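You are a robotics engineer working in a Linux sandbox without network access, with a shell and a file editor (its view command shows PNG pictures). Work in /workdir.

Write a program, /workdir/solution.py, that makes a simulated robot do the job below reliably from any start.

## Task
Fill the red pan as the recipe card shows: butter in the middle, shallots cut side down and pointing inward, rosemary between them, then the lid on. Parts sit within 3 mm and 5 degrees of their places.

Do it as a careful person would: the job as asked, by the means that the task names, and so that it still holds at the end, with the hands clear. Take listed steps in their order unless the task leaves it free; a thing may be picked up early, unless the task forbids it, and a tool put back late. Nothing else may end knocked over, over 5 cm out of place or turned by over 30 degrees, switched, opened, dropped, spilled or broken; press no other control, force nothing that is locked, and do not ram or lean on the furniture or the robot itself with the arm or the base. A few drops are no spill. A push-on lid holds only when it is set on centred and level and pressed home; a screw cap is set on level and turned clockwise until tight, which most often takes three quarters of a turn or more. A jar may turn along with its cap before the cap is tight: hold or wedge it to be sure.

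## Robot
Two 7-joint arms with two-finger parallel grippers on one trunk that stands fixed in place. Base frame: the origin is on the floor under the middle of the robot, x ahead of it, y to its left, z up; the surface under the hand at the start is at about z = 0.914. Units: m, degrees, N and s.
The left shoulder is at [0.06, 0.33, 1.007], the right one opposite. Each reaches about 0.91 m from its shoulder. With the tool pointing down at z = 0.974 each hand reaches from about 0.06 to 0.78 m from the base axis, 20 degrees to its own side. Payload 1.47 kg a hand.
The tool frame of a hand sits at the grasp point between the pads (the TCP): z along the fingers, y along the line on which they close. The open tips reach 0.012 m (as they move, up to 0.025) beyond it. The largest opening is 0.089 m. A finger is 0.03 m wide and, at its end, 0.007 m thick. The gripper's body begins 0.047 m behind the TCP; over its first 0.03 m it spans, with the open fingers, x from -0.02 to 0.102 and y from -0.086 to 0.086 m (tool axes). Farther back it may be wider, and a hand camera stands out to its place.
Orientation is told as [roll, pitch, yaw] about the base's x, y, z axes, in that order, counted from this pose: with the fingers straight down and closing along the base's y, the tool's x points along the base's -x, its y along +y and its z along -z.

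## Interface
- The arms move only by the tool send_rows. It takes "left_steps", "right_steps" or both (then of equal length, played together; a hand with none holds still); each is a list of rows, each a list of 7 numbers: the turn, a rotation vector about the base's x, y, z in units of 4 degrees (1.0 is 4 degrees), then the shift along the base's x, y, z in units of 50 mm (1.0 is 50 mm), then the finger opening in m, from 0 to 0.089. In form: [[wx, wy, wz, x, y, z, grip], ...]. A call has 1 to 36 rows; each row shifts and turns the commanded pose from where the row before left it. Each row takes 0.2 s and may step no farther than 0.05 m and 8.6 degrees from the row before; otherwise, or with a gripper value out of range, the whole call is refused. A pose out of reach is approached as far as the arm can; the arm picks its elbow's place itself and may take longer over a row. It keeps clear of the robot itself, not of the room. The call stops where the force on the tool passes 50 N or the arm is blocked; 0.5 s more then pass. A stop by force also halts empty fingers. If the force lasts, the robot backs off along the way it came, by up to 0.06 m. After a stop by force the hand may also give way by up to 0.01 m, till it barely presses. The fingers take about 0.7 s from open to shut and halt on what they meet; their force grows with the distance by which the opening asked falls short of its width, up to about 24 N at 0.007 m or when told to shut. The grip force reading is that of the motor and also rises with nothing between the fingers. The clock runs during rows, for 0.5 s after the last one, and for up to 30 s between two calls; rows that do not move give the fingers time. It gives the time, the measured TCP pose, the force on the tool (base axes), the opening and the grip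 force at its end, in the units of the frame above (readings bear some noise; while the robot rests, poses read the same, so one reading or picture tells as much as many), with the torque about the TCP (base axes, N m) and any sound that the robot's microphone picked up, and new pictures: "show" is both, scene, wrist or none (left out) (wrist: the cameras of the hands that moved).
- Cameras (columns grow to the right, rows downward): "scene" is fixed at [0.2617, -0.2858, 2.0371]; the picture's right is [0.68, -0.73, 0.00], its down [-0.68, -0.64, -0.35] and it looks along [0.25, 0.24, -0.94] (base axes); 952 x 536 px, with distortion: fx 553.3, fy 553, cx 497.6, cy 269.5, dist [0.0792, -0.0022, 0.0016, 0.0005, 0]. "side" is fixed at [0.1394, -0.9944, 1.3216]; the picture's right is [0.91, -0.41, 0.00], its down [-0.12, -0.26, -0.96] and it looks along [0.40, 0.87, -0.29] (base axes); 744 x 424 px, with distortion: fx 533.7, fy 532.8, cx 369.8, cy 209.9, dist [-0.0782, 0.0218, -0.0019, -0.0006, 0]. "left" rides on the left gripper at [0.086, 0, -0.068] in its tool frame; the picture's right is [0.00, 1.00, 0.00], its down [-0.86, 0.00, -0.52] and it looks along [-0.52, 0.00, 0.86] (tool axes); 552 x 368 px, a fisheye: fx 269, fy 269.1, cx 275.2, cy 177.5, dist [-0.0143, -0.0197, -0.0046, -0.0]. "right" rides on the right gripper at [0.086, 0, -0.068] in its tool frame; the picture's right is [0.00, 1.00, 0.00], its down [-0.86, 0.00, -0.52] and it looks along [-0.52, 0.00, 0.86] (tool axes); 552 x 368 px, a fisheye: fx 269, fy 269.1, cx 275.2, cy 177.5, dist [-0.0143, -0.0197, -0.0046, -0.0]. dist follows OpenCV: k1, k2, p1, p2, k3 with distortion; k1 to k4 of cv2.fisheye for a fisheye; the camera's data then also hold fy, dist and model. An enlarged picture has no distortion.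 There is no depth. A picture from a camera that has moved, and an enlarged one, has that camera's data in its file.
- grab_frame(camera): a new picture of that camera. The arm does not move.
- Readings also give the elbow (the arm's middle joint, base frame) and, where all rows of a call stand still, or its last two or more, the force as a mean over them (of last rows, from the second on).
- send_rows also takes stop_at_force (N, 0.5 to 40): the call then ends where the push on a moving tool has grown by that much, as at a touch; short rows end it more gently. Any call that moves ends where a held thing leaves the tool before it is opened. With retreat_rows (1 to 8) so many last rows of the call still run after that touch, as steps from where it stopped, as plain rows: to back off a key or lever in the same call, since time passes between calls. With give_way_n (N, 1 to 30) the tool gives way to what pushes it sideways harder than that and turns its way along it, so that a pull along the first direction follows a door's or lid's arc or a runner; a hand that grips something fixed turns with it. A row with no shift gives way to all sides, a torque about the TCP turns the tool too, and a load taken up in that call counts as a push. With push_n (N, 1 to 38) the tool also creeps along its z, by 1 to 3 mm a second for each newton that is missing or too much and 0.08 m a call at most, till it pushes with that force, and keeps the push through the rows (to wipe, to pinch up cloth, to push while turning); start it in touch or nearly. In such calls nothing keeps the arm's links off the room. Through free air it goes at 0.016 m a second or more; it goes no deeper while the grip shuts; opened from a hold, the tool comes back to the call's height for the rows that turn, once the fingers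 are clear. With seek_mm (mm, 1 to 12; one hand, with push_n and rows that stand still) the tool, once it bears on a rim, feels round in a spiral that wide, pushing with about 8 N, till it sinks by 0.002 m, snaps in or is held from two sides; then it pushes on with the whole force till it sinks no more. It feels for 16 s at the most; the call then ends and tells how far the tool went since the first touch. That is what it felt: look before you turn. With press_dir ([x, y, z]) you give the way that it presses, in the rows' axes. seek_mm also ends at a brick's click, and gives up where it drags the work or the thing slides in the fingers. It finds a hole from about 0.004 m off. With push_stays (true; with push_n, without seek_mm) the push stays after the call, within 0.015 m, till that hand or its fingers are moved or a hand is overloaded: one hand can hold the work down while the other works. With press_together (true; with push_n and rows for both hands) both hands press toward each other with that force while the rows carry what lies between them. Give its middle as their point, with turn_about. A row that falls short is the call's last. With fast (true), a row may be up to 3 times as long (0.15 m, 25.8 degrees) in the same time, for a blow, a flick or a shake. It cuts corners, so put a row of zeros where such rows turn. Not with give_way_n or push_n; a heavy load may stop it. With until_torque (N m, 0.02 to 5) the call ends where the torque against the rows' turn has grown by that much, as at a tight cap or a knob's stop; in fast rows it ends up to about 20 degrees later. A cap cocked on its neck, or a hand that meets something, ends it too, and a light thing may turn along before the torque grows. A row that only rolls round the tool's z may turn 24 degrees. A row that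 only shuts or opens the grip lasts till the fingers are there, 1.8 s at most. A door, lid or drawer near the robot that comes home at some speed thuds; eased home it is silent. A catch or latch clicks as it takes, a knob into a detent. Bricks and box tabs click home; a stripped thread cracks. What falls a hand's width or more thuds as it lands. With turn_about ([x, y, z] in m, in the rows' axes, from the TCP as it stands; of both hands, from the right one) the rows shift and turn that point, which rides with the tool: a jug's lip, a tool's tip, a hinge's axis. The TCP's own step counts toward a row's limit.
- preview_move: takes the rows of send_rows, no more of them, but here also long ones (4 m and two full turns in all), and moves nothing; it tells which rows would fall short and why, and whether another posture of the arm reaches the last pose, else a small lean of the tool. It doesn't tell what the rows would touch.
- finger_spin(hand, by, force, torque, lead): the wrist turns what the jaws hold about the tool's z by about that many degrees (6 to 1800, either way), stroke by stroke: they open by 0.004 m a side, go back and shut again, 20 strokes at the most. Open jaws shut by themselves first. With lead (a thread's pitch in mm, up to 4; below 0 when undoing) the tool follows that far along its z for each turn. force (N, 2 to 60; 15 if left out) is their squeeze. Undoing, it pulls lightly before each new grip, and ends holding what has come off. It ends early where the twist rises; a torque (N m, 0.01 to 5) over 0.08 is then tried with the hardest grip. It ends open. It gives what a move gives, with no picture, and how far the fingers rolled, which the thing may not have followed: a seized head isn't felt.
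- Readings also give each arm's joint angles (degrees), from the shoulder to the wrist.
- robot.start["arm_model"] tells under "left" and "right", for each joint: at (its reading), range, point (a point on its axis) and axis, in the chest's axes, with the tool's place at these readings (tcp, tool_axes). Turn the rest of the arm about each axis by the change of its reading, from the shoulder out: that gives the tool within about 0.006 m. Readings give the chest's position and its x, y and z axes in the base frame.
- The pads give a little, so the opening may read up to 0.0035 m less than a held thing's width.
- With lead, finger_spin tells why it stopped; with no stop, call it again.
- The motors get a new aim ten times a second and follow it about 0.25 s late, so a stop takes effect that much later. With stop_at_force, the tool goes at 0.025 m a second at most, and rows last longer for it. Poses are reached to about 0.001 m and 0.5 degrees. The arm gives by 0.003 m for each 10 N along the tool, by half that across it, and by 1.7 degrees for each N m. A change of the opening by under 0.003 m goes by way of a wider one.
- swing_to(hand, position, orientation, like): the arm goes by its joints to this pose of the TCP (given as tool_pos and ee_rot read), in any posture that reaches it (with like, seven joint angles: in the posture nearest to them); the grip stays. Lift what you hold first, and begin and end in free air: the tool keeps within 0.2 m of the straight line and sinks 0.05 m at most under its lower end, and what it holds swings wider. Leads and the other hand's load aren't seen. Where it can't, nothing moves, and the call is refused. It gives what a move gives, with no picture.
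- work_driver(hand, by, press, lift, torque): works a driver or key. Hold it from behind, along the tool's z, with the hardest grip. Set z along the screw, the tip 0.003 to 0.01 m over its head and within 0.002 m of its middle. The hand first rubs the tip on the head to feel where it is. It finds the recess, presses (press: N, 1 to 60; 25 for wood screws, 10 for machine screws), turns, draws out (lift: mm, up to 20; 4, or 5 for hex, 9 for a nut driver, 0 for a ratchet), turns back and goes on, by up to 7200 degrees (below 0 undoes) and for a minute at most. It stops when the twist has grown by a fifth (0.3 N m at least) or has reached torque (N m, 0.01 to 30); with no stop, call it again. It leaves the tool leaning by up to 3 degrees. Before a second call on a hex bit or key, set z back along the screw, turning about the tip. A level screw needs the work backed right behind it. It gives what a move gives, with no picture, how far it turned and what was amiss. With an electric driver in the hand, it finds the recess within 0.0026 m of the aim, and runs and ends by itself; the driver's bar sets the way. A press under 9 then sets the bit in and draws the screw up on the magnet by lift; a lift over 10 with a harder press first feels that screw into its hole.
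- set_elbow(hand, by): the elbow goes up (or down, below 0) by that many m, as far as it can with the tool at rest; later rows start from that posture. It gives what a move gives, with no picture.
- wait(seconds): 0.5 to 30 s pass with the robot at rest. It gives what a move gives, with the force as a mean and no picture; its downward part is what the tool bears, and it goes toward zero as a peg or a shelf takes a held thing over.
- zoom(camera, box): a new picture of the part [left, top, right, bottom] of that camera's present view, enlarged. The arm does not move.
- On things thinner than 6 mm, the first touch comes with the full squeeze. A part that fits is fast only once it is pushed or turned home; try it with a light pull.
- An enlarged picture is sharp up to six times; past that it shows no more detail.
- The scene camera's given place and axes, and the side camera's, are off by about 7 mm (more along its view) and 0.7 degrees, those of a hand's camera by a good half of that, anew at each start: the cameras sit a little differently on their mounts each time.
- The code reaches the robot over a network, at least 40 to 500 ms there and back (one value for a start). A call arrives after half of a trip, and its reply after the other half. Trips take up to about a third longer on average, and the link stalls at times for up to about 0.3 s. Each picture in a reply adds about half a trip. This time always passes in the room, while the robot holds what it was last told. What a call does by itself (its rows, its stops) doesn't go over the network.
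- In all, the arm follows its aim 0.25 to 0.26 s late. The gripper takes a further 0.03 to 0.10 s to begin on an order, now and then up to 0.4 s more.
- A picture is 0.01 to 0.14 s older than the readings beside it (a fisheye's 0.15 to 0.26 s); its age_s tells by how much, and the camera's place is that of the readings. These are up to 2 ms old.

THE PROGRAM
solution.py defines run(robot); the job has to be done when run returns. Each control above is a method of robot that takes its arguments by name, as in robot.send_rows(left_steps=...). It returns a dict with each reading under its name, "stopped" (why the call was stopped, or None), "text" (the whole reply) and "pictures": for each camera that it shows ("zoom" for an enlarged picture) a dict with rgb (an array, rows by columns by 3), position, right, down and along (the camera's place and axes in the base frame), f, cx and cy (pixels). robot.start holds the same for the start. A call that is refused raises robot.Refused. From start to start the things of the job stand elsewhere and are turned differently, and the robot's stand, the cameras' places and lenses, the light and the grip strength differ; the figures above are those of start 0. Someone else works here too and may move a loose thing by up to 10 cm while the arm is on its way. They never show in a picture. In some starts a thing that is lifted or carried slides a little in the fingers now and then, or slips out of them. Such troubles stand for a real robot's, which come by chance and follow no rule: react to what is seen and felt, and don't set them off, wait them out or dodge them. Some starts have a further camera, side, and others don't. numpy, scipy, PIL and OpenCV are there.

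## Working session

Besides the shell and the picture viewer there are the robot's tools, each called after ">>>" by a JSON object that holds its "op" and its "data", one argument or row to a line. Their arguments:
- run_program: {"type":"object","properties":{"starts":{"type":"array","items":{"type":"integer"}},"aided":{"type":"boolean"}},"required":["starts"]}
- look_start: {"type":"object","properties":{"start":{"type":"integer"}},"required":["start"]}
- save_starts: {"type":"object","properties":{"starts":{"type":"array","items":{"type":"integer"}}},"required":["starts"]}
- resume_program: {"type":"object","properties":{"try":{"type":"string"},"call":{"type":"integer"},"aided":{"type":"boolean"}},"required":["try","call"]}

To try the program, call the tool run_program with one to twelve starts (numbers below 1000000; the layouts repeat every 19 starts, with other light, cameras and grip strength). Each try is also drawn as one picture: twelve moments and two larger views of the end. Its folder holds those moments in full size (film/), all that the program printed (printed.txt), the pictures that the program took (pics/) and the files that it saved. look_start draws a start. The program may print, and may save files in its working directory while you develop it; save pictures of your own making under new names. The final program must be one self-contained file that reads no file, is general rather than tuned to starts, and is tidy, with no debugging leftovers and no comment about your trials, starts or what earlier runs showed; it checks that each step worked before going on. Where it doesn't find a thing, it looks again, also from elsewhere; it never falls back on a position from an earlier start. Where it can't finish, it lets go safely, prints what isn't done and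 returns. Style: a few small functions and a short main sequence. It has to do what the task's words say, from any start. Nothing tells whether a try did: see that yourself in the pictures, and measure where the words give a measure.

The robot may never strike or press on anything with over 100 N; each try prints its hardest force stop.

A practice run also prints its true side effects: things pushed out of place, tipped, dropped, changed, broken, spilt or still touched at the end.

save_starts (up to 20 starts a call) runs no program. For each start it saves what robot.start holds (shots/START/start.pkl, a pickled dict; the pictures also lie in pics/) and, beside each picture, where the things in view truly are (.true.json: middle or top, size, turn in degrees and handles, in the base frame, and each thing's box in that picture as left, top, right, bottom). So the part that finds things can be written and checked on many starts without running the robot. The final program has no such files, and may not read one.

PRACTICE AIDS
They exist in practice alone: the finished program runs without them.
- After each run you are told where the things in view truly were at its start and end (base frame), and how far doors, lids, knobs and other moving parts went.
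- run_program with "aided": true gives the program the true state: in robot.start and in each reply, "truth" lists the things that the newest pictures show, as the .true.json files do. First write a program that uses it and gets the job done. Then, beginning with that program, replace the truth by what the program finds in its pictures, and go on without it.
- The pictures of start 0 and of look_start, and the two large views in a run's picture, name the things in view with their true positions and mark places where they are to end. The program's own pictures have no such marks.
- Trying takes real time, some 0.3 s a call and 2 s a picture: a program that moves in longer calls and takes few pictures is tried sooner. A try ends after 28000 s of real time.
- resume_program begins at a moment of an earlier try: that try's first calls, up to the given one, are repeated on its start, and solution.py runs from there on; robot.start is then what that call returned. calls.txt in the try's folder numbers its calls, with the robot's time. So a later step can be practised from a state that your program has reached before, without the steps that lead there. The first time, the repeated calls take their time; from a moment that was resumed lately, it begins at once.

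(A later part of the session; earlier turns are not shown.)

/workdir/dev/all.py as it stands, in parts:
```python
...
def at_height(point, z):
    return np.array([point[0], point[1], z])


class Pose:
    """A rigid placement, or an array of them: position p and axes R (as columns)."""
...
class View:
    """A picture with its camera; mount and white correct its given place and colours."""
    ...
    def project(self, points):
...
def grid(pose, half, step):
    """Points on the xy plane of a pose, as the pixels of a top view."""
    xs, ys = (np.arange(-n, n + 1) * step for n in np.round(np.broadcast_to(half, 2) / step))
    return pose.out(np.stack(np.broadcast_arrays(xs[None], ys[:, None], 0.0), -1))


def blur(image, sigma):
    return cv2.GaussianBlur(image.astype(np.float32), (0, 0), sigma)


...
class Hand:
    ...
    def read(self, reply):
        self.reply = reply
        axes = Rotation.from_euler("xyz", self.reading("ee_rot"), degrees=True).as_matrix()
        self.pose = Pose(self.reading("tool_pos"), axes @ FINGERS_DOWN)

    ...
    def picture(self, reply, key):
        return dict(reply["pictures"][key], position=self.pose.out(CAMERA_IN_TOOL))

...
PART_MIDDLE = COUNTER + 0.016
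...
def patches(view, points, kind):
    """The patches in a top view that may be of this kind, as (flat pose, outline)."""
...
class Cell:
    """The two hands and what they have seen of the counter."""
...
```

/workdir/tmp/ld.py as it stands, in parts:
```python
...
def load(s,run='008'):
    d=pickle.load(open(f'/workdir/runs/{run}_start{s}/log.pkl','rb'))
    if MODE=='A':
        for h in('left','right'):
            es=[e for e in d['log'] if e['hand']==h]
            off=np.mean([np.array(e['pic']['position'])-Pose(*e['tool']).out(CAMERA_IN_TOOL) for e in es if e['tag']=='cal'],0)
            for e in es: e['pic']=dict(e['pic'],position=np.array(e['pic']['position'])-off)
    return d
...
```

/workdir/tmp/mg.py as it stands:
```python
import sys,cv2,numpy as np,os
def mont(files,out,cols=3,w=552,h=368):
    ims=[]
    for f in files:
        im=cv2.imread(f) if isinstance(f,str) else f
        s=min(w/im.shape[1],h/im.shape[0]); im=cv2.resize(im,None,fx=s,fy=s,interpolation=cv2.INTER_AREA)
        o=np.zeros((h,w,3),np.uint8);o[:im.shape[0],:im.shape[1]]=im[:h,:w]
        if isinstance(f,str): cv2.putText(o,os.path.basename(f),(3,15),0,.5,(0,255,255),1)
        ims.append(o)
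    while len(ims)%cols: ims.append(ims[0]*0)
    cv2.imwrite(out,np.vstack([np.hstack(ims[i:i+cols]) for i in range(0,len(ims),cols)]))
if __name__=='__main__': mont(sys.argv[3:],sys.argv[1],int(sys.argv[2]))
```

>>> {"op": "run_program", "data": {
  "starts": [0,1,6,7],
  "aided": true
}}

```text
start 0: the program ran to its end; ended at 1282 s after 586 calls; force stops 0; side effects: none; picture: runs/010_start0/film.png
truly, at the start (base frame, m): red enamel pan middle [0.518, -0.184, 0.939], turned -125.0 degrees; butter pat middle [0.585, 0.133, 0.934], turned 139.0 degrees; shallot half middle [0.616, 0.308, 0.929], turned 90.0 degrees; shallot half middle [0.418, 0.319, 0.923], turned -56.0 degrees; shallot half middle [0.378, 0.255, 0.931], turned 175.0 degrees; shallot half middle [0.369, 0.113, 0.929], turned -110.0 degrees; shallot half middle [0.71, 0.264, 0.923], turned -166.0 degrees; rosemary sprig middle [0.499, 0.23, 0.934], turned -88.0 degrees; rosemary sprig middle [0.712, 0.11, 0.922], turned 85.0 degrees; glass pan lid middle [0.521, -0.381, 0.94], turned -62.0 degrees; bamboo board middle [0.531, 0.173, 0.92], turned -94.0 degrees
truly, at the end (base frame, m): red enamel pan middle [0.518, -0.184, 0.939], turned -125.0 degrees; butter pat middle [0.559, -0.126, 0.927], turned 145.0 degrees; shallot half middle [0.428, 0.105, 0.935], turned -76.0 degrees; shallot half middle [0.418, 0.319, 0.923], turned -56.0 degrees; shallot half middle [0.378, 0.255, 0.931], turned 175.0 degrees; shallot half middle [0.618, -0.094, 0.928], turned -151.0 degrees; shallot half middle [0.52, 0.134, 0.935], turned -81.0 degrees; rosemary sprig middle [0.499, 0.23, 0.934], turned -88.0 degrees; rosemary sprig middle [0.712, 0.11, 0.922], turned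 85.0 degrees; glass pan lid middle [0.521, -0.381, 0.94], turned -62.0 degrees; bamboo board middle [0.531, 0.173, 0.92], turned -94.0 degrees
377 shallot: there is no way to move the shallot; looking again
574 shallot: there is no way to move the shallot; looking again
667 shallot: there is no way to move the shallot; looking again
770 shallot: there is no way to move the shallot; looking again
880 shallot: there is no way to move the shallot; looking again
991 shallot: there is no way to move the shallot; looking again
1081 shallot: there is no way to move the shallot; looking again
1278 Stopped: the shallot could not be put in its place. Not in place: shallot, shallot, shallot, shallot, rosemary
1282 cpu 307 Rb> Rs~ Rs> Ls~ Rs> Rs! Rs! Rs! Rs~ Ls~

start 1: the program ran to its end; ended at 1081 s after 573 calls; force stops 0; side effects: none; picture: runs/010_start1/film.png
truly, at the start (base frame, m): red enamel pan middle [0.418, -0.334, 0.939], turned -125.0 degrees; butter pat middle [0.379, 0.057, 0.934], turned 104.0 degrees; shallot half middle [0.466, 0.022, 0.935], turned 53.0 degrees; shallot half middle [0.481, 0.18, 0.93], turned 42.0 degrees; shallot half middle [0.627, 0.173, 0.93], turned -48.0 degrees; shallot half middle [0.322, 0.152, 0.923], turned 83.0 degrees; shallot half middle [0.385, 0.139, 0.935], turned -137.0 degrees; rosemary sprig middle [0.648, 0.028, 0.925], turned 16.0 degrees; rosemary sprig middle [0.32, 0.004, 0.922], turned -100.0 degrees; glass pan lid middle [0.391, -0.59, 0.94], turned -91.0 degrees; bamboo board middle [0.475, 0.051, 0.92], turned -92.0 degrees
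truly, at the end (base frame, m): red enamel pan middle [0.418, -0.334, 0.939], turned -125.0 degrees; butter pat middle [0.459, -0.276, 0.927], turned 55.0 degrees; shallot half middle [0.519, -0.243, 0.928], turned -151.0 degrees; shallot half middle [0.481, 0.18, 0.93], turned 42.0 degrees; shallot half middle [0.627, 0.174, 0.93], turned -47.0 degrees; shallot half middle [0.478, -0.339, 0.928], turned 106.0 degrees; shallot half middle [0.47, -0.21, 0.928], turned -103.0 degrees; rosemary sprig middle [0.648, 0.028, 0.925], turned 16.0 degrees; rosemary sprig middle [0.32, 0.004, 0.922], turned -100.0 degrees; glass pan lid middle [0.391, -0.59, 0.94], turned -91.0 degrees; recipe card middle [0.708, -0.503, 1.047], turned -88.0 degrees
268 shallot: there is no way to move the shallot; looking again
726 shallot: stopped in row 3 (right hand): the held thing left the tool; the commanded pose is now the measured o
1076 Stopped: the shallot could not be put in its place. Not in place: shallot, shallot, shallot, rosemary, rosemar
1081 cpu 164 Rb> Rs> Rs> Rs! N Rs~ Rs> Rs~ Rs> Rs~ Rs> Rs~ Rs~ Rs> Rs~ Rs> Rs~ Rs>

start 6: the program ran to its end; ended at 1192 s after 635 calls; force stops 0; side effects: none; picture: runs/010_start6/film.png
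truly, at the start (base frame, m): red enamel pan middle [0.467, -0.139, 0.939], turned -121.0 degrees; butter pat middle [0.357, 0.162, 0.934], turned 67.0 degrees; shallot half middle [0.447, 0.13, 0.935], turned -16.0 degrees; shallot half middle [0.638, 0.16, 0.93], turned -126.0 degrees; shallot half middle [0.39, 0.364, 0.923], turned -26.0 degrees; shallot half middle [0.683, 0.233, 0.923], turned 23.0 degrees; shallot half middle [0.48, 0.364, 0.923], turned 173.0 degrees; rosemary sprig middle [0.317, 0.222, 0.928], turned -167.0 degrees; rosemary sprig middle [0.543, 0.164, 0.934], turned 166.0 degrees; glass pan lid middle [0.499, -0.391, 0.94], turned -94.0 degrees; bamboo board middle [0.48, 0.21, 0.92], turned -90.0 degrees
truly, at the end (base frame, m): red enamel pan middle [0.467, -0.139, 0.939], turned -121.0 degrees; butter pat middle [0.504, -0.078, 0.927], turned 59.0 degrees; shallot half middle [0.56, -0.041, 0.928], turned -146.0 degrees; shallot half middle [0.51, -0.009, 0.928], turned -101.0 degrees; shallot half middle [0.39, 0.364, 0.923], turned -26.0 degrees; shallot half middle [0.527, -0.139, 0.928], turned 111.0 degrees; shallot half middle [0.48, 0.364, 0.923], turned 173.0 degrees; rosemary sprig middle [0.317, 0.222, 0.928], turned -167.0 degrees; rosemary sprig middle [0.543, 0.164, 0.934], turned 166.0 degrees; glass pan lid middle [0.499, -0.391, 0.94], turned -94.0 degrees; bamboo board middle [0.48, 0.21, 0.92], turned -90.0 degrees
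326 shallot: there is no way to move the shallot; looking again
1187 Stopped: the shallot could not be put in its place. Not in place: shallot, shallot, shallot, rosemary, rosemar
1192 cpu 138 Rb> Rs> Ls~ Rs> Rs! Rs~ Rs> Rs! Ls~ Rs> Rs~ Rs> Rs~ Rs> Rs~ Rs> Rs~ Rs> Rs~ Rs> Rs~ Rs>

start 7: the program ran to its end; ended at 1850 s after 662 calls; force stops 0; side effects: none; picture: runs/010_start7/film.png
truly, at the start (base frame, m): red enamel pan middle [0.745, -0.234, 0.939], turned -79.0 degrees; butter pat middle [0.527, 0.156, 0.934], turned -112.0 degrees; shallot half middle [0.46, 0.195, 0.935], turned 139.0 degrees; shallot half middle [0.583, 0.123, 0.935], turned 41.0 degrees; shallot half middle [0.516, 0.275, 0.923], turned -68.0 degrees; shallot half middle [0.304, 0.058, 0.923], turned -116.0 degrees; shallot half middle [0.664, 0.151, 0.923], turned 33.0 degrees; rosemary sprig middle [0.422, 0.159, 0.932], turned 159.0 degrees; rosemary sprig middle [0.415, -0.068, 0.922], turned 135.0 degrees; glass pan lid middle [0.892, -0.405, 0.94], turned -32.0 degrees; bamboo board middle [0.502, 0.067, 0.92], turned -43.0 degrees
truly, at the end (base frame, m): red enamel pan middle [0.745, -0.234, 0.939], turned -79.0 degrees; butter pat middle [0.731, -0.162, 0.927], turned -169.0 degrees; shallot half middle [0.789, -0.194, 0.928], turned 152.0 degrees; shallot half middle [0.691, -0.11, 0.928], turned -54.0 degrees; shallot half middle [0.516, 0.275, 0.923], turned -68.0 degrees; shallot half middle [0.304, 0.058, 0.923], turned -116.0 degrees; shallot half middle [0.748, -0.098, 0.928], turned -107.0 degrees; rosemary sprig middle [0.422, 0.159, 0.932], turned 159.0 degrees; rosemary sprig middle [0.415, -0.068, 0.922], turned 135.0 degrees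; glass pan lid middle [0.892, -0.405, 0.94], turned -32.0 degrees
602 shallot: there is no way to move the shallot; looking again
706 shallot: there is no way to move the shallot; looking again
808 shallot: there is no way to move the shallot; looking again
913 shallot: there is no way to move the shallot; looking again
1037 shallot: there is no way to move the shallot; looking again
1154 shallot: there is no way to move the shallot; looking again
1256 shallot: there is no way to move the shallot; looking again
1378 shallot: there is no way to move the shallot; looking again
1497 shallot: there is no way to move the shallot; looking again
1601 shallot: there is no way to move the shallot; looking again
1724 shallot: there is no way to move the shallot; looking again
1840 shallot: there is no way to move the shallot; looking again
1840 Stopped: the shallot could not be put in its place. Not in place: shallot, shallot, shallot, rosemary, rosemar
1849 cpu 431 Rb> Ls~ Rs> Rs! Ls~ Rs> Ls~ Rs>
```

```bash
cd /workdir; head -120 runs/010_start0/log.txt | cut -c1-220
```

```text
  13.4 #8 overview [0.556, -0.135, 0.954] [0.522, 0.168, 0.92] right
  78.5 #30   rim [-1.3, 0.8]
  78.5 #30 survey pan [0.5607, -0.1252, 0.919] -125.3 ([0.9, -0.4, 0.0], -125.0) board err [0.6, 0.3, 0.0] yaw 0.3 tilt 0/0 cpu 54
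  78.5 #30     butter [0.588, 0.137, 0.93] False err [3.3, 3.9, -4.0] yaw 13.7 tilt 0/0
  78.5 #30     shallot [0.706, 0.258, 0.93] False err [-3.6, -6.5, 7.0] yaw 2.3 tilt 0/0
  78.5 #30     shallot [0.376, 0.117, 0.93] False err [7.1, 4.3, 1.0] yaw 14.7 tilt 0/23
  78.5 #30     shallot [0.421, 0.317, 0.93] False err [3.3, -1.7, 7.0] yaw 178.8 tilt 0/0
  78.5 #30     shallot [0.616, 0.3, 0.93] False err [0.1, -8.1, 1.0] yaw -168.9 tilt 0/14
  78.5 #30     shallot [0.386, 0.255, 0.93] False err [8.1, -0.2, -1.0] yaw 3.9 tilt 0/17
  78.5 #30     rosemary [0.708, 0.112, 0.93] False err [-3.9, 1.8, 8.0] yaw -177.3 tilt 0/0
  78.5 #30     rosemary [0.5, 0.226, 0.93] False err [1.2, -4.1, -4.0] yaw -179.3 tilt 0/0
 121.5 #38 inspect butter [0.5857, 0.1337, 0.9345] -131.6 tilt 0 err [0.7, 0.7, 0.5] yaw -0.6 tilt 0/0
 121.5 #39   preview right hand would fall short: row 5 (row 5: the arm would meet the other arm; short by 0.02 m and 0.0 degrees; another posture of the arm reaches the last pose)
 121.5 #40   preview right hand would fall short: row 5 (row 5: the arm would meet the other arm; short by 0.02 m and 0.0 degrees; another posture of the arm reaches the last pose)
 121.5 #41   preview right hand would fall short: row 5 (row 5: the arm would meet the other arm; short by 0.02 m and 0.0 degrees; another posture of the arm reaches the last pose)
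 121.5 #42   preview right hand would fall short: row 5 (row 5: the arm would meet the other arm; short by 0.02 m and 0.0 degrees; another posture of the arm reaches the last pose)
 121.5 #43 CARRY Rb> lean 20/20 twist 7/33 spin 0 pitch 20 roll 0 at [-0.7, -0.0, -1.9] w 28/40 goal [0.5607, -0.1252, 0.9275] -125.3
 151.4 #56   took right p[0.581, 0.1278, 0.9565] tw7 lean20 j7 -0 w27.9 g13.7 F[-0.1, 0.0, 0.6] d[0.6, 0.1, 0.1] r[-0.1, 0.5, 0.2]
 155.1 #57   over right p[0.5575, -0.1312, 1.0161] tw33 lean20 j7 -46 w27.9 g13.8 F[-0.1, -0.1, -0.3]
 165.6 #63   stopped send_rows stopped in row 8 (right hand): the force on the tool changed by as much as was asked; the commanded pose now lies on the row's line, as far along as t
 165.6 #63   down right p[0.5556, -0.1318, 0.9494] tw33 lean20 j7 -48 w27.9 g14.0 F[-0.4, -0.1, 0.7] d[-0.5, -0.1, 0.0] r[-0.0, 0.1, 0.4]
 174.4 #71   rim [-0.2, 0.0]
 174.4 #71 inspect butter [0.5599, -0.1258, 0.9275] 145.1 tilt 0 err [0.9, 0.2, 0.5] yaw 0.1 tilt 0/0
 174.4 #71   OFF butter 0.34 [1.0, -0.3, 0.0] 0.4
 183.1 #77 inspect shallot [0.3701, 0.1136, 0.9295] -109.0 tilt 22 err [1.1, 0.6, 0.5] yaw 1.0 tilt 22/23
 183.1 #78   preview left hand would fall short: row 3, 4, 5, 6, 7 (row 3: the arm would meet the other arm; short by 0.088 m and 21.0 degrees; another posture of the arm reaches the last pose)
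 183.1 #79   preview left hand would fall short: row 3, 4, 5, 6, 7 (row 3: the arm would meet the other arm; short by 0.088 m and 22.0 degrees; another posture of the arm reaches the last pose)
 183.1 #80   preview left hand would fall short: row 3, 4, 5, 6, 7 (row 3: the arm would meet the other arm; short by 0.08 m and 19.0 degrees; another posture of the arm reaches the last pose)
 183.1 #81   preview left hand would fall short: row 3, 4, 5, 6, 7 (row 3: the arm would meet the other arm; short by 0.082 m and 21.0 degrees; another posture of the arm reaches the last pose)
 183.1 #82   preview left hand would fall short: row 3, 4, 5, 6, 7 (row 3: the arm would meet the other arm; short by 0.088 m and 22.0 degrees; another posture of the arm reaches the last pose)
 183.1 #83   preview left hand would fall short: row 3, 4, 5, 6, 7, 8 (row 3: the arm would meet the other arm; short by 0.088 m and 21.0 degrees; another posture of the arm reaches the last pose)
 183.1 #84   preview left hand would fall short: row 3, 4, 5, 6, 7 (row 3: the arm would meet the other arm; short by 0.082 m and 21.0 degrees; another posture of the arm reaches the last pose)
 183.1 #85   preview left hand would fall short: row 3, 4, 5, 6, 7, 8 (row 3: the arm would meet the other arm; short by 0.08 m and 19.0 degrees; another posture of the arm reaches the last pose)
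 183.1 #86   preview left hand would fall short: row 2, 3, 4, 5, 6 (row 2: the arm would meet the other arm; short by 0.051 m and 9.0 degrees; another posture of the arm reaches the last pose)
 183.1 #87   preview left hand would fall short: row 3, 4, 5, 6, 7, 8 (row 3: the arm would meet the other arm; short by 0.088 m and 22.0 degrees; another posture of the arm reaches the last pose)
 183.1 #88   preview left hand would fall short: row 3, 4, 5, 6, 7, 8 (row 3: the arm would meet the other arm; short by 0.082 m and 21.0 degrees; another posture of the arm reaches the last pose)
 183.1 #89   preview left hand would fall short: row 3, 4, 5, 6, 7, 8, 9 (row 3: the arm would meet the other arm; short by 0.088 m and 21.0 degrees; another posture of the arm reaches the last pose)
 183.1 #90   preview left hand would fall short: row 3, 4, 5, 6, 7, 8, 9 (row 3: the arm would meet the other arm; short by 0.08 m and 19.0 degrees; another posture of the arm reaches the last pose)
 183.1 #91   preview left hand would fall short: row 2, 3, 4, 5, 6, 7 (row 2: the arm would meet the other arm; short by 0.051 m and 9.0 degrees; another posture of the arm reaches the last pose)
 183.1 #92   preview left hand would fall short: row 3, 4, 5, 6, 7 (row 3: the arm would meet the other arm; short by 0.088 m and 21.0 degrees; another posture of the arm reaches the last pose)
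 183.1 #93   preview left hand would fall short: row 3, 4, 5, 6, 7 (row 3: the arm would meet the other arm; short by 0.08 m and 19.0 degrees; another posture of the arm reaches the last pose)
 183.1 #94   preview left hand would fall short: row 3, 4, 5, 6, 7 (row 3: the arm would meet the other arm; short by 0.081 m and 18.0 degrees; another posture of the arm reaches the last pose)
 183.1 #95   preview left hand would fall short: row 3, 4, 5, 6 (row 3: the arm would meet the other arm; short by 0.049 m and 11.0 degrees; another posture of the arm reaches the last pose)
 183.1 #96   preview left hand would fall short: row 4, 5, 6, 7 (row 4: the arm would meet the other arm; short by 0.055 m and 17.0 degrees; another posture of the arm reaches the last pose)
 183.1 #97   preview left hand would fall short: row 3, 4, 5, 6 (row 3: the arm would meet the other arm; short by 0.05 m and 13.0 degrees; another posture of the arm reaches the last pose)
 183.1 #98   preview left hand would fall short: row 3, 4, 5, 6, 7 (row 3: the arm would meet the other arm; short by 0.083 m and 17.0 degrees; another posture of the arm reaches the last pose)
 183.1 #99 CARRY Rs~ lean 14/8 twist 15/6 spin 0 pitch 0 roll -8 at [-6.0, 0.7, -4.0] w 33/45 goal [0.5237, 0.1287, 0.9355] -129.3
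 208.1 #111   took right p[0.367, 0.1193, 0.9512] tw15 lean14 j7 4 w30.2 g15.8 F[0.8, -0.6, -0.3] d[-0.9, 0.7, 0.4] r[-0.1, 0.0, 0.4]
 211.5 #112   over right p[0.529, 0.1264, 1.0156] tw6 lean8 j7 -0 w30.2 g15.9 F[0.2, 0.8, -0.7]
 221.6 #118   stopped send_rows stopped in row 7 (right hand): the force on the tool changed by as much as was asked; the commanded pose now lies on the row's line, as far along as t
 221.6 #118   down right p[0.5309, 0.1311, 0.957] tw6 lean8 j7 -0 w30.2 g15.6 F[0.5, 0.3, 0.6] d[0.2, 0.4, 0.8] r[-0.1, -0.0, -0.0]
 229.7 #126 inspect shallot [0.5235, 0.1292, 0.9355] -129.9 tilt 0 err [0.5, 0.2, 0.5] yaw 0.1 tilt 0/0
 229.7 #127 CARRY Rs> lean 0/0 twist 5/6 spin 0 pitch 0 roll 0 at [-6.0, -0.0, -8.0] w 33/45 goal [0.6188, -0.093, 0.9285] -151.0
 248.8 #138   took right p[0.5282, 0.1336, 0.9537] tw5 lean0 j7 3 w32.0 g11.2 F[0.1, -0.6, 0.2] d[0.8, -0.2, 1.2] r[0.1, -0.1, 0.1]
 252.3 #139   over right p[0.6231, -0.0901, 1.0151] tw6 lean0 j7 1 w32.0 g11.5 F[0.6, -0.6, -0.3]
 263.0 #145   stopped send_rows stopped in row 9 (right hand): the force on the tool changed by as much as was asked; the commanded pose now lies on the row's line, as far along as t
 263.0 #145   down right p[0.6243, -0.0902, 0.9465] tw6 lean0 j7 2 w32.0 g11.1 F[0.0, 0.2, -0.9] d[0.3, -0.1, 1.0] r[0.2, -0.2, -0.1]
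 271.1 #153   rim [-0.0, 0.3]
 271.1 #153 inspect shallot [0.619, -0.093, 0.9285] -151.5 tilt 0 err [1.0, 1.0, 0.5] yaw -0.5 tilt 0/0
 271.1 #153   OFF shallot 0.11 [-0.2, 0.1, 0.0] -0.5
 284.8 #161 inspect shallot [0.7105, 0.2646, 0.9235] -166.3 tilt 0 err [0.5, 0.6, 0.5] yaw -0.3 tilt 0/0
 284.8 #162 CARRY Ls~ lean 0/0 twist 19/120 spin 0 pitch 0 roll 0 at [-6.0, -0.0, -8.0] w 33/45 goal [0.5237, 0.1287, 0.9355] -82.7
 304.5 #173   took left p[0.7163, 0.2653, 0.9408] tw19 lean0 j7 17 w32.7 g11.8 F[0.4, 0.1, 1.2] d[-0.0, -0.7, 0.3] r[-0.2, 0.3, -0.1]
 309.0 #174   over left p[0.5221, 0.1364, 1.0171] tw120 lean0 j7 119 w32.7 g12.2 F[0.4, -0.1, -0.1]
 319.3 #180   stopped send_rows stopped in row 7 (left hand): the force on the tool changed by as much as was asked; the commanded pose now lies on the row's line, as far along as th
 319.3 #180   down left p[0.5224, 0.1347, 0.9529] tw120 lean0 j7 119 w32.7 g11.5 F[-0.5, -0.1, -0.1] d[-0.6, 0.0, 0.4] r[0.0, 0.0, -0.0]
 335.4 #190 inspect shallot [0.5243, 0.1284, 0.9355] -82.6 tilt 0 err [0.3, 0.4, 0.5] yaw -0.6 tilt 0/0
 335.4 #191 CARRY Rs> lean 0/0 twist 52/52 spin 0 pitch 0 roll 0 at [-6.0, 0.0, -8.0] w 33/45 goal [0.5717, -0.0597, 0.9285] -99.5
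 353.3 #200   took right p[0.5233, 0.1336, 0.9526] tw52 lean0 j7 -40 w32.2 g11.8 F[-0.5, -0.6, -0.3] d[-0.2, -0.8, 0.1] r[0.0, 0.0, -0.0]
 356.7 #201   over right p[0.5734, -0.0558, 1.016] tw53 lean0 j7 -43 w32.2 g11.5 F[0.4, -0.2, -0.3]
 367.8 #207   stopped send_rows stopped in row 10 (right hand): the force on the tool changed by as much as was asked; the commanded pose now lies on the row's line, as far along as 
 367.8 #207   down right p[0.5722, -0.0532, 0.9455] tw52 lean0 j7 -41 w32.2 g11.2 F[0.2, 0.6, 0.3] d[-0.5, 0.6, 0.0] r[0.0, 0.0, -0.3]
 377.0 #215   rim [-0.3, 0.3]
 377.0 #215 inspect shallot [0.5762, -0.0593, 0.9237] -96.1 tilt 42 err [5.2, -0.3, -4.3] yaw 2.9 tilt 42/0
 377.0 #215   OFF shallot 8.48 [-1.2, 4.4, -4.8] 3.4
 377.0 #215 PRINT shallot: there is no way to move the shallot; looking again
 435.4 #239   rim [0.1, 2.9]
 435.4 #239 survey pan [0.5608, -0.1253, 0.919] -125.3 ([0.9, -0.5, 0.0], -125.0) board err [0.5, 0.2, 0.0] yaw 0.2 tilt 0/0 cpu 106
 435.4 #239     butter [0.561, -0.125, 0.928] True err [1.8, 0.7, 0.5] yaw -0.3 tilt 0/0
 435.4 #239     shallot [0.619, -0.093, 0.928] True err [0.9, 0.9, 0.5] yaw 0.0 tilt 0/0
 435.4 #239     shallot [0.614, 0.3, 0.93] False err [-1.5, -7.6, 1.0] yaw -162.3 tilt 0/14
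 435.4 #239     shallot [0.386, 0.254, 0.93] False err [8.5, -1.5, -1.0] yaw 1.2 tilt 0/17
 435.4 #239     shallot [0.42, 0.318, 0.93] False err [1.8, -0.5, 7.0] yaw -178.2 tilt 0/0
 435.4 #239     shallot [0.571, -0.056, 0.93] False err [0.4, 2.8, 2.0] yaw -34.3 tilt 0/0
 435.4 #239     rosemary [0.707, 0.113, 0.93] False err [-4.6, 2.9, 8.0] yaw -177.9 tilt 0/0
 435.4 #239     rosemary [0.5, 0.228, 0.93] False err [1.4, -1.6, -4.0] yaw -179.4 tilt 0/0
 472.6 #245   rim [-0.4, 0.2]
 472.6 #245 inspect shallot [0.5722, -0.0605, 0.9285] -94.3 tilt 0 err [1.2, -1.5, 0.5] yaw 4.7 tilt 0/0
 472.6 #245   OFF shallot 1.06 [0.6, 0.5, 0.0] 5.3
 472.6 #246 CARRY Rs! lean 0/0 twist 57/52 spin 0 pitch 0 roll 0 at [-6.0, -0.0, -8.0] w 33/45 goal [0.5718, -0.0598, 0.9285] -99.6
 492.3 #257   took right p[0.5718, -0.0547, 0.9454] tw57 lean0 j7 -53 w33.0 g14.0 F[0.2, -0.9, 0.2] d[-0.8, -0.2, -0.1] r[-0.1, 0.1, -0.0]
 493.6 #258   over right p[0.5734, -0.053, 0.9507] tw52 lean0 j7 -47 w33.0 g13.5 F[-0.3, 0.2, 0.5]
 497.2 #260   stopped send_rows stopped in row 10 (right hand): the force on the tool changed by as much as was asked; the commanded pose now lies on the row's line, as far along as 
 497.2 #260   down right p[0.5727, -0.0543, 0.9456] tw52 lean0 j7 -47 w33.0 g14.4 F[-0.1, 0.1, 0.5] d[-0.1, -0.4, 0.1] r[-0.1, 0.0, -0.1]
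 505.5 #268   rim [-0.0, 0.3]
 505.5 #268 inspect shallot [0.5726, -0.0578, 0.9285] -104.5 tilt 0 err [0.6, 1.2, 0.5] yaw 0.5 tilt 0/0
 505.5 #268   OFF shallot 0.99 [-2.1, 0.4, 0.0] -4.9
 505.5 #269 CARRY Rs! lean 0/0 twist 47/52 spin 0 pitch 0 roll 0 at [-6.0, 0.0, -8.0] w 33/45 goal [0.5718, -0.0598, 0.9285] -99.6
 524.7 #280   took right p[0.5744, -0.0516, 0.9446] tw47 lean0 j7 -42 w32.7 g13.6 F[0.0, 0.3, 0.5] d[0.3, 0.4, -0.9] r[-0.1, 0.0, -0.3]
 525.9 #281   over right p[0.573, -0.0537, 0.9524] tw52 lean0 j7 -47 w32.7 g13.6 F[-0.3, 0.5, -0.1]
 531.6 #285   stopped send_rows stopped in row 10 (right hand): the force on the tool changed by as much as was asked; the commanded pose now lies on the row's line, as far along as 
 531.6 #285   down right p[0.5726, -0.0539, 0.9446] tw52 lean0 j7 -47 w32.7 g13.4 F[-0.5, -0.8, 0.1] d[-0.2, -0.0, -0.9] r[0.3, -0.1, -0.0]
 539.7 #293   rim [-0.2, 0.5]
 539.7 #293 inspect shallot [0.5729, -0.0623, 0.9285] -95.0 tilt 0 err [0.9, -1.3, 0.5] yaw 4.0 tilt 0/0
 539.7 #293   OFF shallot 0.91 [2.3, 1.5, 0.0] 4.6
 539.7 #294 CARRY Rs! lean 0/0 twist 57/52 spin 0 pitch 0 roll 0 at [-6.0, -0.0, -8.0] w 33/45 goal [0.5718, -0.0598, 0.9285] -99.6
 559.6 #305   took right p[0.5736, -0.0566, 0.9459] tw57 lean0 j7 -52 w33.0 g12.0 F[-0.4, 0.0, 0.5] d[0.2, -0.3, 0.4] r[-0.3, -0.1, -0.1]
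 560.8 #306   over right p[0.5731, -0.0547, 0.9511] tw52 lean0 j7 -48 w33.0 g11.5 F[0.0, 0.3, 0.0]
 566.2 #310   stopped send_rows stopped in row 8 (right hand): the force on the tool changed by as much as was asked; the commanded pose now lies on the row's line, as far along as t
 566.2 #310   down right p[0.5733, -0.053, 0.9459] tw52 lean0 j7 -48 w33.0 g11.5 F[0.5, 0.5, 0.9] d[0.5, 0.9, 0.4] r[0.2, -0.2, 0.2]
 574.2 #318   rim [-0.1, 0.2]
 574.2 #318 inspect shallot [0.5748, -0.0606, 0.9265] -103.2 tilt 20 err [2.8, -2.6, -1.5] yaw 0.8 tilt 20/0
 574.2 #318   OFF shallot 4.08 [0.2, 3.0, -2.0] -3.7
 574.2 #318 PRINT shallot: there is no way to move the shallot; looking again
 634.8 #342   rim [-0.2, 3.1]
 634.8 #342 survey pan [0.5606, -0.1252, 0.919] -125.3 ([0.8, -0.4, 0.0], -125.0) board err [0.8, 0.2, 0.0] yaw 0.4 tilt 0/0 cpu 143
 634.8 #342     butter [0.561, -0.125, 0.928] True err [1.6, 0.8, 0.5] yaw -0.3 tilt 0/0
 634.8 #342     shallot [0.619, -0.093, 0.928] True err [0.7, 1.0, 0.5] yaw 0.0 tilt 0/0
 634.8 #342     shallot [0.572, -0.053, 0.93] False err [0.5, 5.2, 2.0] yaw 4.2 tilt 0/0
 634.8 #342     shallot [0.615, 0.3, 0.93] False err [-1.2, -8.4, 1.0] yaw 175.7 tilt 0/14
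```

```bash
cd /workdir; grep -E "inspect|CARRY|OFF|PRINT|preview|NUDGE|nudged" runs/010_start1/log.txt | cut -c1-200 | head -70
```

```text
 117.3 #36 inspect butter [0.3791, 0.0569, 0.9345] -76.5 tilt 0 err [0.1, -0.1, 0.5] yaw -0.5 tilt 0/0
 117.3 #37 CARRY Rb> lean 0/0 twist -37/-43 spin 90 pitch 0 roll 0 at [0.0, 0.0, -7.0] w 28/40 goal [0.4599, -0.2756, 0.9275] -125.1
 159.2 #61 inspect butter [0.4591, -0.2761, 0.9275] 145.1 tilt 0 err [0.1, -0.1, 0.5] yaw 0.1 tilt 0/0
 159.2 #61   OFF butter 0.28 [0.8, -0.3, 0.0] 0.3
 168.1 #67 inspect shallot [0.4663, 0.0222, 0.9355] 53.0 tilt 0 err [0.3, 0.2, 0.5] yaw -0.0 tilt 0/0
 168.1 #68 CARRY Rs> lean 0/0 twist 27/-147 spin 15 pitch 0 roll 0 at [-6.0, -0.0, -8.0] w 35/47 goal [0.5179, -0.2433, 0.9285] -150.8
 215.2 #91 inspect shallot [0.5192, -0.2432, 0.9285] -151.4 tilt 0 err [0.2, -0.2, 0.5] yaw -0.4 tilt 0/0
 215.2 #91   OFF shallot 0.44 [-1.2, 0.5, 0.0] -0.6
 223.7 #97 inspect shallot [0.385, 0.1396, 0.9355] -137.1 tilt 0 err [0.0, 0.6, 0.5] yaw -0.1 tilt 0/0
 223.7 #98 CARRY Rs> lean 0/0 twist -12/64 spin 0 pitch 0 roll 0 at [-6.0, 0.0, -8.0] w 33/45 goal [0.4707, -0.2101, 0.9285] -99.4
 268.4 #124 inspect shallot [0.4756, -0.2114, 0.9243] -95.7 tilt 43 err [4.6, -0.4, -3.7] yaw 2.3 tilt 43/0
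 268.4 #124   OFF shallot 8.65 [0.5, 5.0, -4.2] 3.7
 268.4 #124 PRINT shallot: there is no way to move the shallot; looking again
 363.9 #154 inspect shallot [0.4713, -0.2118, 0.9285] -95.0 tilt 0 err [0.3, -0.8, 0.5] yaw 3.0 tilt 0/0
 363.9 #154   OFF shallot 0.88 [1.6, 0.8, 0.0] 4.4
 363.9 #155 CARRY Rs! lean 0/0 twist 68/64 spin 0 pitch 0 roll 0 at [-6.0, 0.0, -8.0] w 33/45 goal [0.4708, -0.2101, 0.9285] -99.4
 397.8 #179 inspect shallot [0.471, -0.2114, 0.9285] -99.8 tilt 0 err [1.0, -1.4, 0.5] yaw 3.2 tilt 0/0
 397.8 #179   OFF shallot 0.44 [1.3, 0.4, 0.0] -0.4
 406.1 #185 inspect shallot [0.3216, 0.1519, 0.9235] 82.2 tilt 0 err [-0.4, -0.1, 0.5] yaw -0.8 tilt 0/0
 413.6 #187 NUDGE [0.3503, 0.1478, 0.9526] [0.3283, 0.1487, 0.9526]
 427.3 #192   nudged left p[0.3279, 0.1497, 1.0228] tw-58 lean0 j7 -62 w4.4 g0.1 F[-0.2, 1.0, 0.0]
 438.7 #200 inspect shallot [0.3119, 0.1531, 0.9235] 81.9 tilt 0 err [-0.1, 0.1, 0.5] yaw -0.1 tilt 0/0
 438.7 #201   preview left hand would fall short: row 3, 4, 5, 6, 7, 8 (row 3: the arm would meet the other arm; short by 0.096 m and 24.0 degrees; another posture of the arm reaches the last pose)
 438.7 #202   preview left hand would fall short: row 3, 4, 5, 6, 7 (row 3: the arm would meet the other arm; short by 0.096 m and 24.0 degrees; another posture of the arm reaches the last pose)
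 438.7 #203   preview left hand would fall short: row 3, 4, 5, 6, 7, 8, 9 (row 3: the arm would meet the other arm; short by 0.096 m and 24.0 degrees; no clear posture reaches the last pose from here;
 438.7 #204   preview left hand would fall short: row 3, 4, 5, 6, 7 (row 3: the arm would meet the other arm; short by 0.096 m and 24.0 degrees; another posture of the arm reaches the last pose)
 438.7 #205   preview left hand would fall short: row 3, 4, 5, 6, 7, 8, 9, 10, 11 (row 3: the arm would meet the other arm; short by 0.096 m and 24.0 degrees; another posture of the arm reaches the la
 438.7 #206   preview left hand would fall short: row 3, 4, 5, 6, 7, 8, 9, 10 (row 3: the arm would meet the other arm; short by 0.09 m and 23.0 degrees; no clear posture reaches the last pose from he
 438.7 #207   preview left hand would fall short: row 3, 4, 5, 6, 7, 8 (row 3: the arm would meet the other arm; short by 0.088 m and 26.0 degrees; another posture of the arm reaches the last pose)
 438.7 #208   preview left hand would fall short: row 3, 4, 5, 6, 7 (row 3: the arm would meet the other arm; short by 0.09 m and 23.0 degrees; another posture of the arm reaches the last pose)
 438.7 #209   preview left hand would fall short: row 3, 4, 5, 6, 7, 8, 9, 10, 11 (row 3: the arm would meet the other arm; short by 0.09 m and 23.0 degrees; another posture of the arm reaches the las
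 438.7 #210   preview left hand would fall short: row 2, 3, 4, 5, 6, 7 (row 2: the arm would meet the other arm; short by 0.079 m and 19.0 degrees; no clear posture reaches the last pose from here; it
 438.7 #211   preview left hand would fall short: row 3, 4, 5, 6, 7, 8, 9 (row 3: the arm would meet the other arm; short by 0.09 m and 23.0 degrees; another posture of the arm reaches the last pose)
 438.7 #212   preview left hand would fall short: row 3, 4, 5, 6, 7, 8 (row 3: the arm would meet the other arm; short by 0.09 m and 23.0 degrees; no clear posture reaches the last pose from here; it 
 438.7 #213   preview left hand would fall short: row 3, 4, 5, 6, 7 (row 3: the arm would meet the other arm; short by 0.09 m and 23.0 degrees; another posture of the arm reaches the last pose)
 438.7 #214   preview left hand would fall short: row 3, 4, 5, 6, 7, 8 (row 3: the arm would meet the other arm; short by 0.096 m and 24.0 degrees; another posture of the arm reaches the last pose)
 438.7 #215   preview left hand would fall short: row 3, 4, 5, 6, 7, 8, 9 (row 3: the arm would meet the other arm; short by 0.088 m and 26.0 degrees; no clear posture reaches the last pose from here;
 438.7 #216   preview left hand would fall short: row 2, 3, 4, 5, 6 (row 2: the arm would meet the other arm; short by 0.079 m and 19.0 degrees; another posture of the arm reaches the last pose)
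 438.7 #217   preview left hand would fall short: row 3, 4, 5, 6, 7 (row 3: the arm would meet the other arm; short by 0.088 m and 26.0 degrees; no clear posture reaches the last pose from here; it do
 438.7 #218   preview left hand would fall short: row 2, 3, 4, 5, 6, 7, 8 (row 2: the arm would meet the other arm; short by 0.079 m and 19.0 degrees; another posture of the arm reaches the last pose)
 438.7 #219   preview left hand would fall short: row 3, 4, 5, 6, 7, 8, 9, 10, 11, 12 (row 3: the arm would meet the other arm; short by 0.096 m and 24.0 degrees; another posture of the arm reaches th
 438.7 #220   preview left hand would fall short: row 3, 4, 5, 6, 7, 8, 9, 10, 11 (row 3: the arm would meet the other arm; short by 0.088 m and 26.0 degrees; another posture of the arm reaches the la
 438.7 #221   preview left hand would fall short: row 2, 3, 4, 5, 6 (row 2: the arm would meet the other arm; short by 0.079 m and 19.0 degrees; no clear posture reaches the last pose from here; it do
 438.7 #222 CARRY Rs~ lean 8/8 twist 20/109 spin 0 pitch 0 roll 8 at [-18.0, 0.7, -4.0] w 33/39 goal [0.4744, 0.0512, 0.9355] 150.2
 484.3 #246 inspect shallot [0.4755, 0.0505, 0.9355] 151.3 tilt 0 err [0.5, -0.5, 0.5] yaw 0.3 tilt 0/0
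 484.3 #247 CARRY Rs> lean 0/0 twist -71/-72 spin 0 pitch 0 roll 0 at [-6.0, -0.0, -8.0] w 33/45 goal [0.4786, -0.3393, 0.9285] 106.3
 528.4 #273 inspect shallot [0.4763, -0.3393, 0.9256] 105.7 tilt 11 err [-1.7, -1.3, -2.4] yaw -0.3 tilt 11/0
 528.4 #273   OFF shallot 2.12 [0.7, 2.2, -2.9] -0.6
 528.4 #274 CARRY Rs~ lean 4/8 twist -73/-73 spin 0 pitch 0 roll 8 at [-0.0, -0.7, -4.0] w 33/45 goal [0.4744, 0.0512, 0.9355] 150.2
 573.2 #300 inspect shallot [0.4753, 0.0514, 0.9355] 152.8 tilt 0 err [0.3, -0.6, 0.5] yaw -0.2 tilt 0/0
 573.2 #301 CARRY Rs> lean 0/0 twist -69/-72 spin 0 pitch 0 roll 0 at [-6.0, 0.0, -8.0] w 33/45 goal [0.4786, -0.3393, 0.9285] 106.3
 614.7 #324 inspect shallot [0.4763, -0.3399, 0.9256] 106.2 tilt 12 err [-2.7, -0.9, -2.4] yaw -0.8 tilt 12/0
 614.7 #324   OFF shallot 2.41 [0.1, 2.3, -2.9] -0.1
 614.7 #325 CARRY Rs~ lean 6/8 twist -88/-88 spin -15 pitch 0 roll 8 at [5.4, -3.7, -3.9] w 34/46 goal [0.4744, 0.0512, 0.9355] 150.2
 660.7 #351 inspect shallot [0.4745, 0.0532, 0.9355] 150.4 tilt 0 err [0.5, 0.2, 0.5] yaw 0.4 tilt 0/0
 660.7 #352 CARRY Rs> lean 0/0 twist -72/-72 spin 0 pitch 0 roll 0 at [-6.0, 0.0, -8.0] w 33/45 goal [0.4786, -0.3393, 0.9285] 106.3
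 702.3 #375 inspect shallot [0.4768, -0.3406, 0.9251] 104.4 tilt 8 err [-1.2, -1.6, -2.9] yaw -1.6 tilt 8/0
 702.3 #375   OFF shallot 1.61 [-0.7, 2.0, -3.4] -1.9
 702.3 #376 CARRY Rs~ lean 3/8 twist -44/-43 spin 30 pitch 0 roll 8 at [-0.1, 1.8, -3.7] w 37/49 goal [0.4744, 0.0512, 0.9355] 150.2
 726.7 #390 PRINT shallot: stopped in row 3 (right hand): the held thing left the tool; the commanded pose is now the measured one; looking again
 814.5 #420 inspect shallot [0.4753, -0.3399, 0.9267] 111.2 tilt 10 err [-0.7, -0.9, -1.3] yaw -0.8 tilt 10/0
 814.5 #420   OFF shallot 2.30 [0.4, 3.2, -1.8] 4.9
 814.5 #421 CARRY Rs~ lean 5/8 twist -67/-72 spin 0 pitch 0 roll 8 at [-6.0, -0.7, -4.0] w 33/45 goal [0.4747, 0.051, 0.9355] 150.2
 859.1 #446 inspect shallot [0.4755, 0.051, 0.9355] 152.7 tilt 0 err [0.5, -0.0, 0.5] yaw -0.3 tilt 0/0
 859.1 #447 CARRY Rs> lean 0/0 twist -69/-72 spin 0 pitch 0 roll 0 at [-6.0, -0.0, -8.0] w 33/45 goal [0.4785, -0.3394, 0.9285] 106.3
 901.2 #469 inspect shallot [0.4773, -0.3409, 0.9265] 105.8 tilt 10 err [-0.7, -0.9, -1.5] yaw -0.2 tilt 10/0
 901.2 #469   OFF shallot 2.03 [-1.1, 1.6, -2.0] -0.5
 901.2 #470 CARRY Rs~ lean 5/8 twist -72/-72 spin 0 pitch 0 roll 8 at [-6.0, -0.7, -4.0] w 33/45 goal [0.4747, 0.051, 0.9355] 150.2
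 947.0 #496 inspect shallot [0.475, 0.0514, 0.9355] 152.4 tilt 0 err [-0.0, -0.6, 0.5] yaw 0.4 tilt 0/0
 947.0 #497 CARRY Rs> lean 0/0 twist -70/-72 spin 0 pitch 0 roll 0 at [-6.0, 0.0, -8.0] w 33/45 goal [0.4785, -0.3394, 0.9285] 106.3
```

```bash
cd /workdir; cat > tmp/lg.py <<'E'
exec(open('/workdir/dev/all.py').read())
import pickle,sys,time,glob,os
sys.path.insert(0,'/workdir/tmp')
from mg import mont
def entries(run):
    with open(f'/workdir/runs/{run}/log.pkl','rb') as f:
        while True:
            try: e=pickle.load(f)
            except EOFError: return
            e['run']=run;yield e
def views(e):
    return [View(dict(p,rgb=cv2.imdecode(p['rgb'],-1)),Pose(*e['mount']),e['white']) for p in e['pics']]
def cell_of(e):
    c=Cell.__new__(Cell);c.pan=Pose(*e['pan']);c.board=Pose(*e['board']);return c
def truth(e,kind,p):
    ts=[t for t in e['truth'] if kind in t['name']]
    return min(ts,key=lambda t:np.linalg.norm(np.array(t['centre'])-p)) if ts else None
def raw(v): return v.picture['rgb'][:,:,::-1].copy()
def sheet(ims,n,name='tmp/a.png',size=None):
    if size: ims=[cv2.resize(i,size,interpolation=cv2.INTER_AREA) for i in ims]
    while len(ims)%n: ims.append(ims[0]*0)
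    cv2.imwrite('/workdir/'+name,np.vstack([np.hstack(ims[i:i+n]) for i in range(0,len(ims),n)]))
E
cat > tmp/f1.py <<'E'
exec(open('/workdir/tmp/lg.py').read())
ims=[]
for run,n in (('010_start0',215),('010_start1',273),('010_start1',124),('010_start7',None)):
    es=[e for e in entries(run) if e['tag']=='look']
    e=[e for e in es if e['n']==n][0] if n else es[-1]
    for v in views(e)[2:]:
        im=raw(v);pts=grid(Pose(at_height(e['point'],PART_MIDDLE)),.075,.0003)
        for p,o in patches(v,pts,'shallot'):
            for u in v.project(o): cv2.circle(im,tuple(np.int32(u)),1,(0,255,0),-1)
        ims.append(im)
sheet(ims,4,size=(480,480))
E
OMP_NUM_THREADS=1 python3 tmp/f1.py
```

```text
(no output)
```

View /workdir/tmp/a.png

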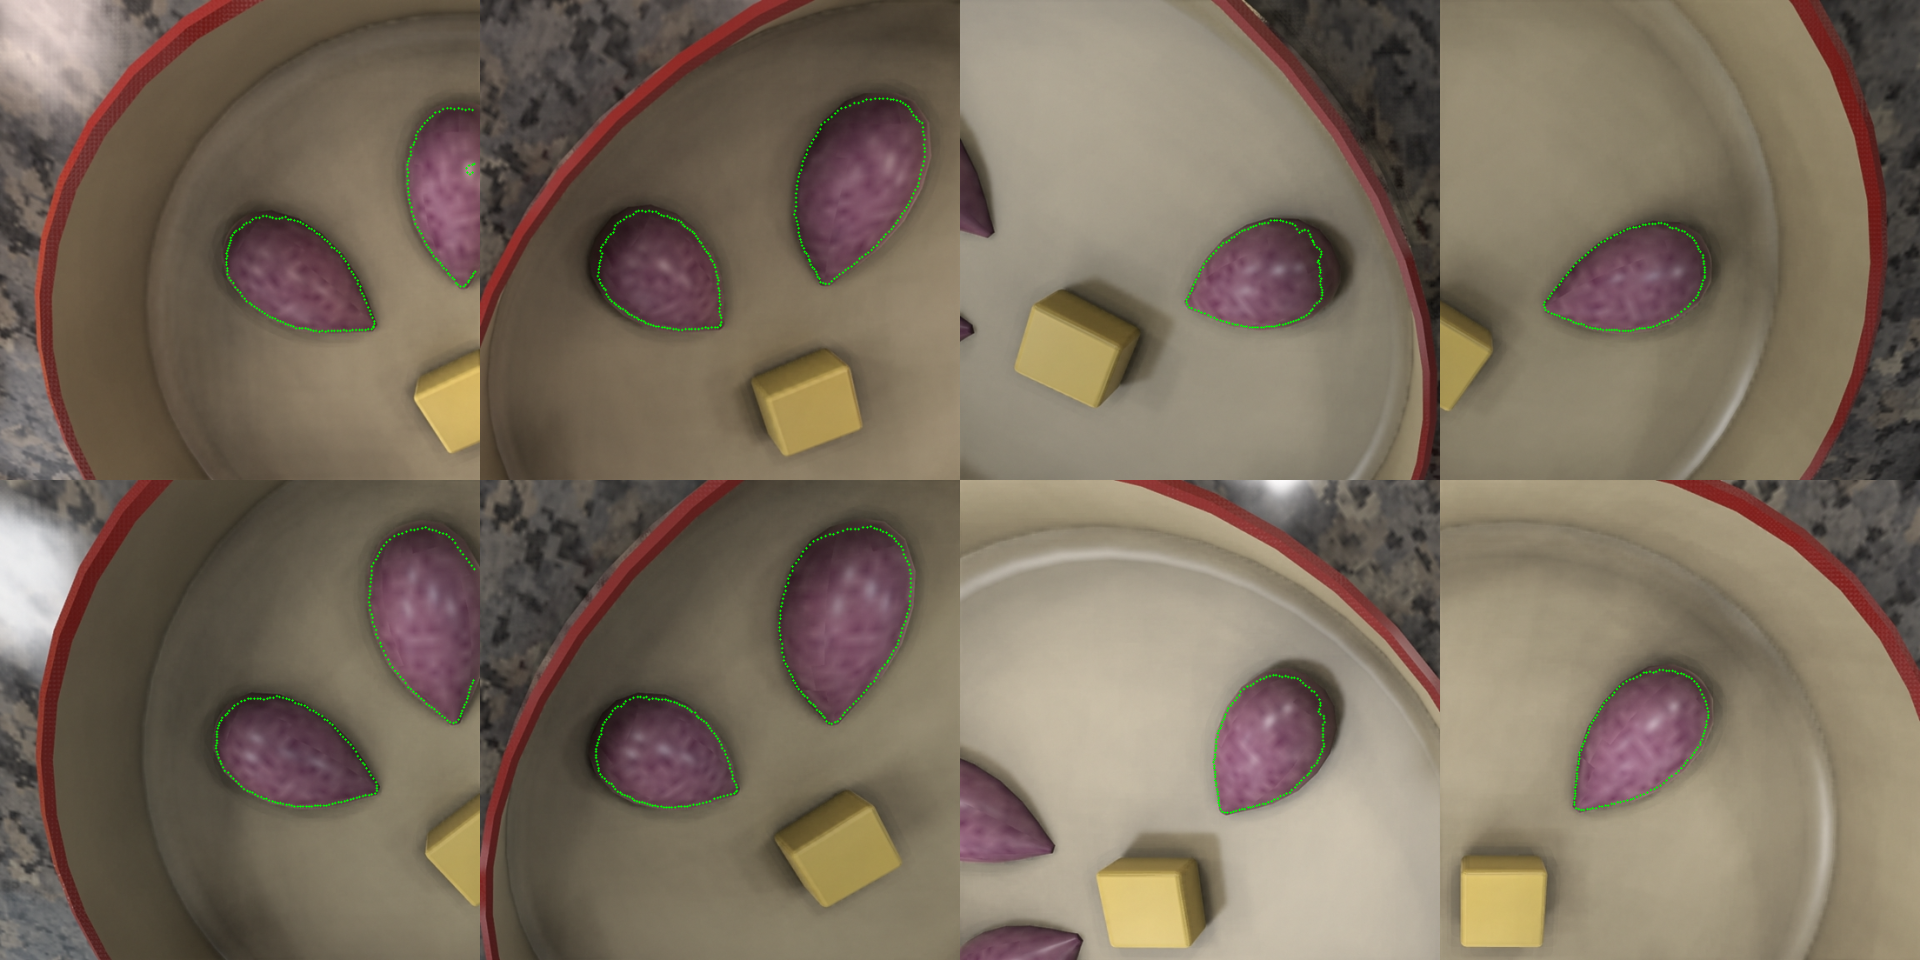

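```bash
cd /workdir; cat > tmp/f2.py <<'E'
exec(open('/workdir/tmp/lg.py').read())
ims=[]
for run,n in (('010_start0',215),('010_start1',273),('010_start7',None),('010_start0',77),('010_start0',161)):
    es=[e for e in entries(run) if e['tag']=='look']
    e=[e for e in es if e['n']==n][0] if n else es[-1]
    v=views(e)[3 if n==215 else 2]
    rgb=blur(v.rgb,1);l=rgb.mean(-1);r,g,b=np.moveaxis(rgb,-1,0)/(l+.03)
    cm=lambda x,a,c:cv2.applyColorMap(np.uint8(np.clip((x-a)/(c-a),0,1)*255),cv2.COLORMAP_TURBO)
    u=np.int32(v.project(e['point']));sl=np.s_[u[1]-150:u[1]+150,u[0]-170:u[0]+170]
    ims+=[raw(v)[sl],cm(r-g,-.2,.8)[sl],cm(b-g,-.5,.5)[sl],cm(r+b-2*g,-.3,.7)[sl],cm(l,0,2)[sl]]
sheet(ims,5)
E
OMP_NUM_THREADS=1 python3 tmp/f2.py
```

```text
(no output)
```

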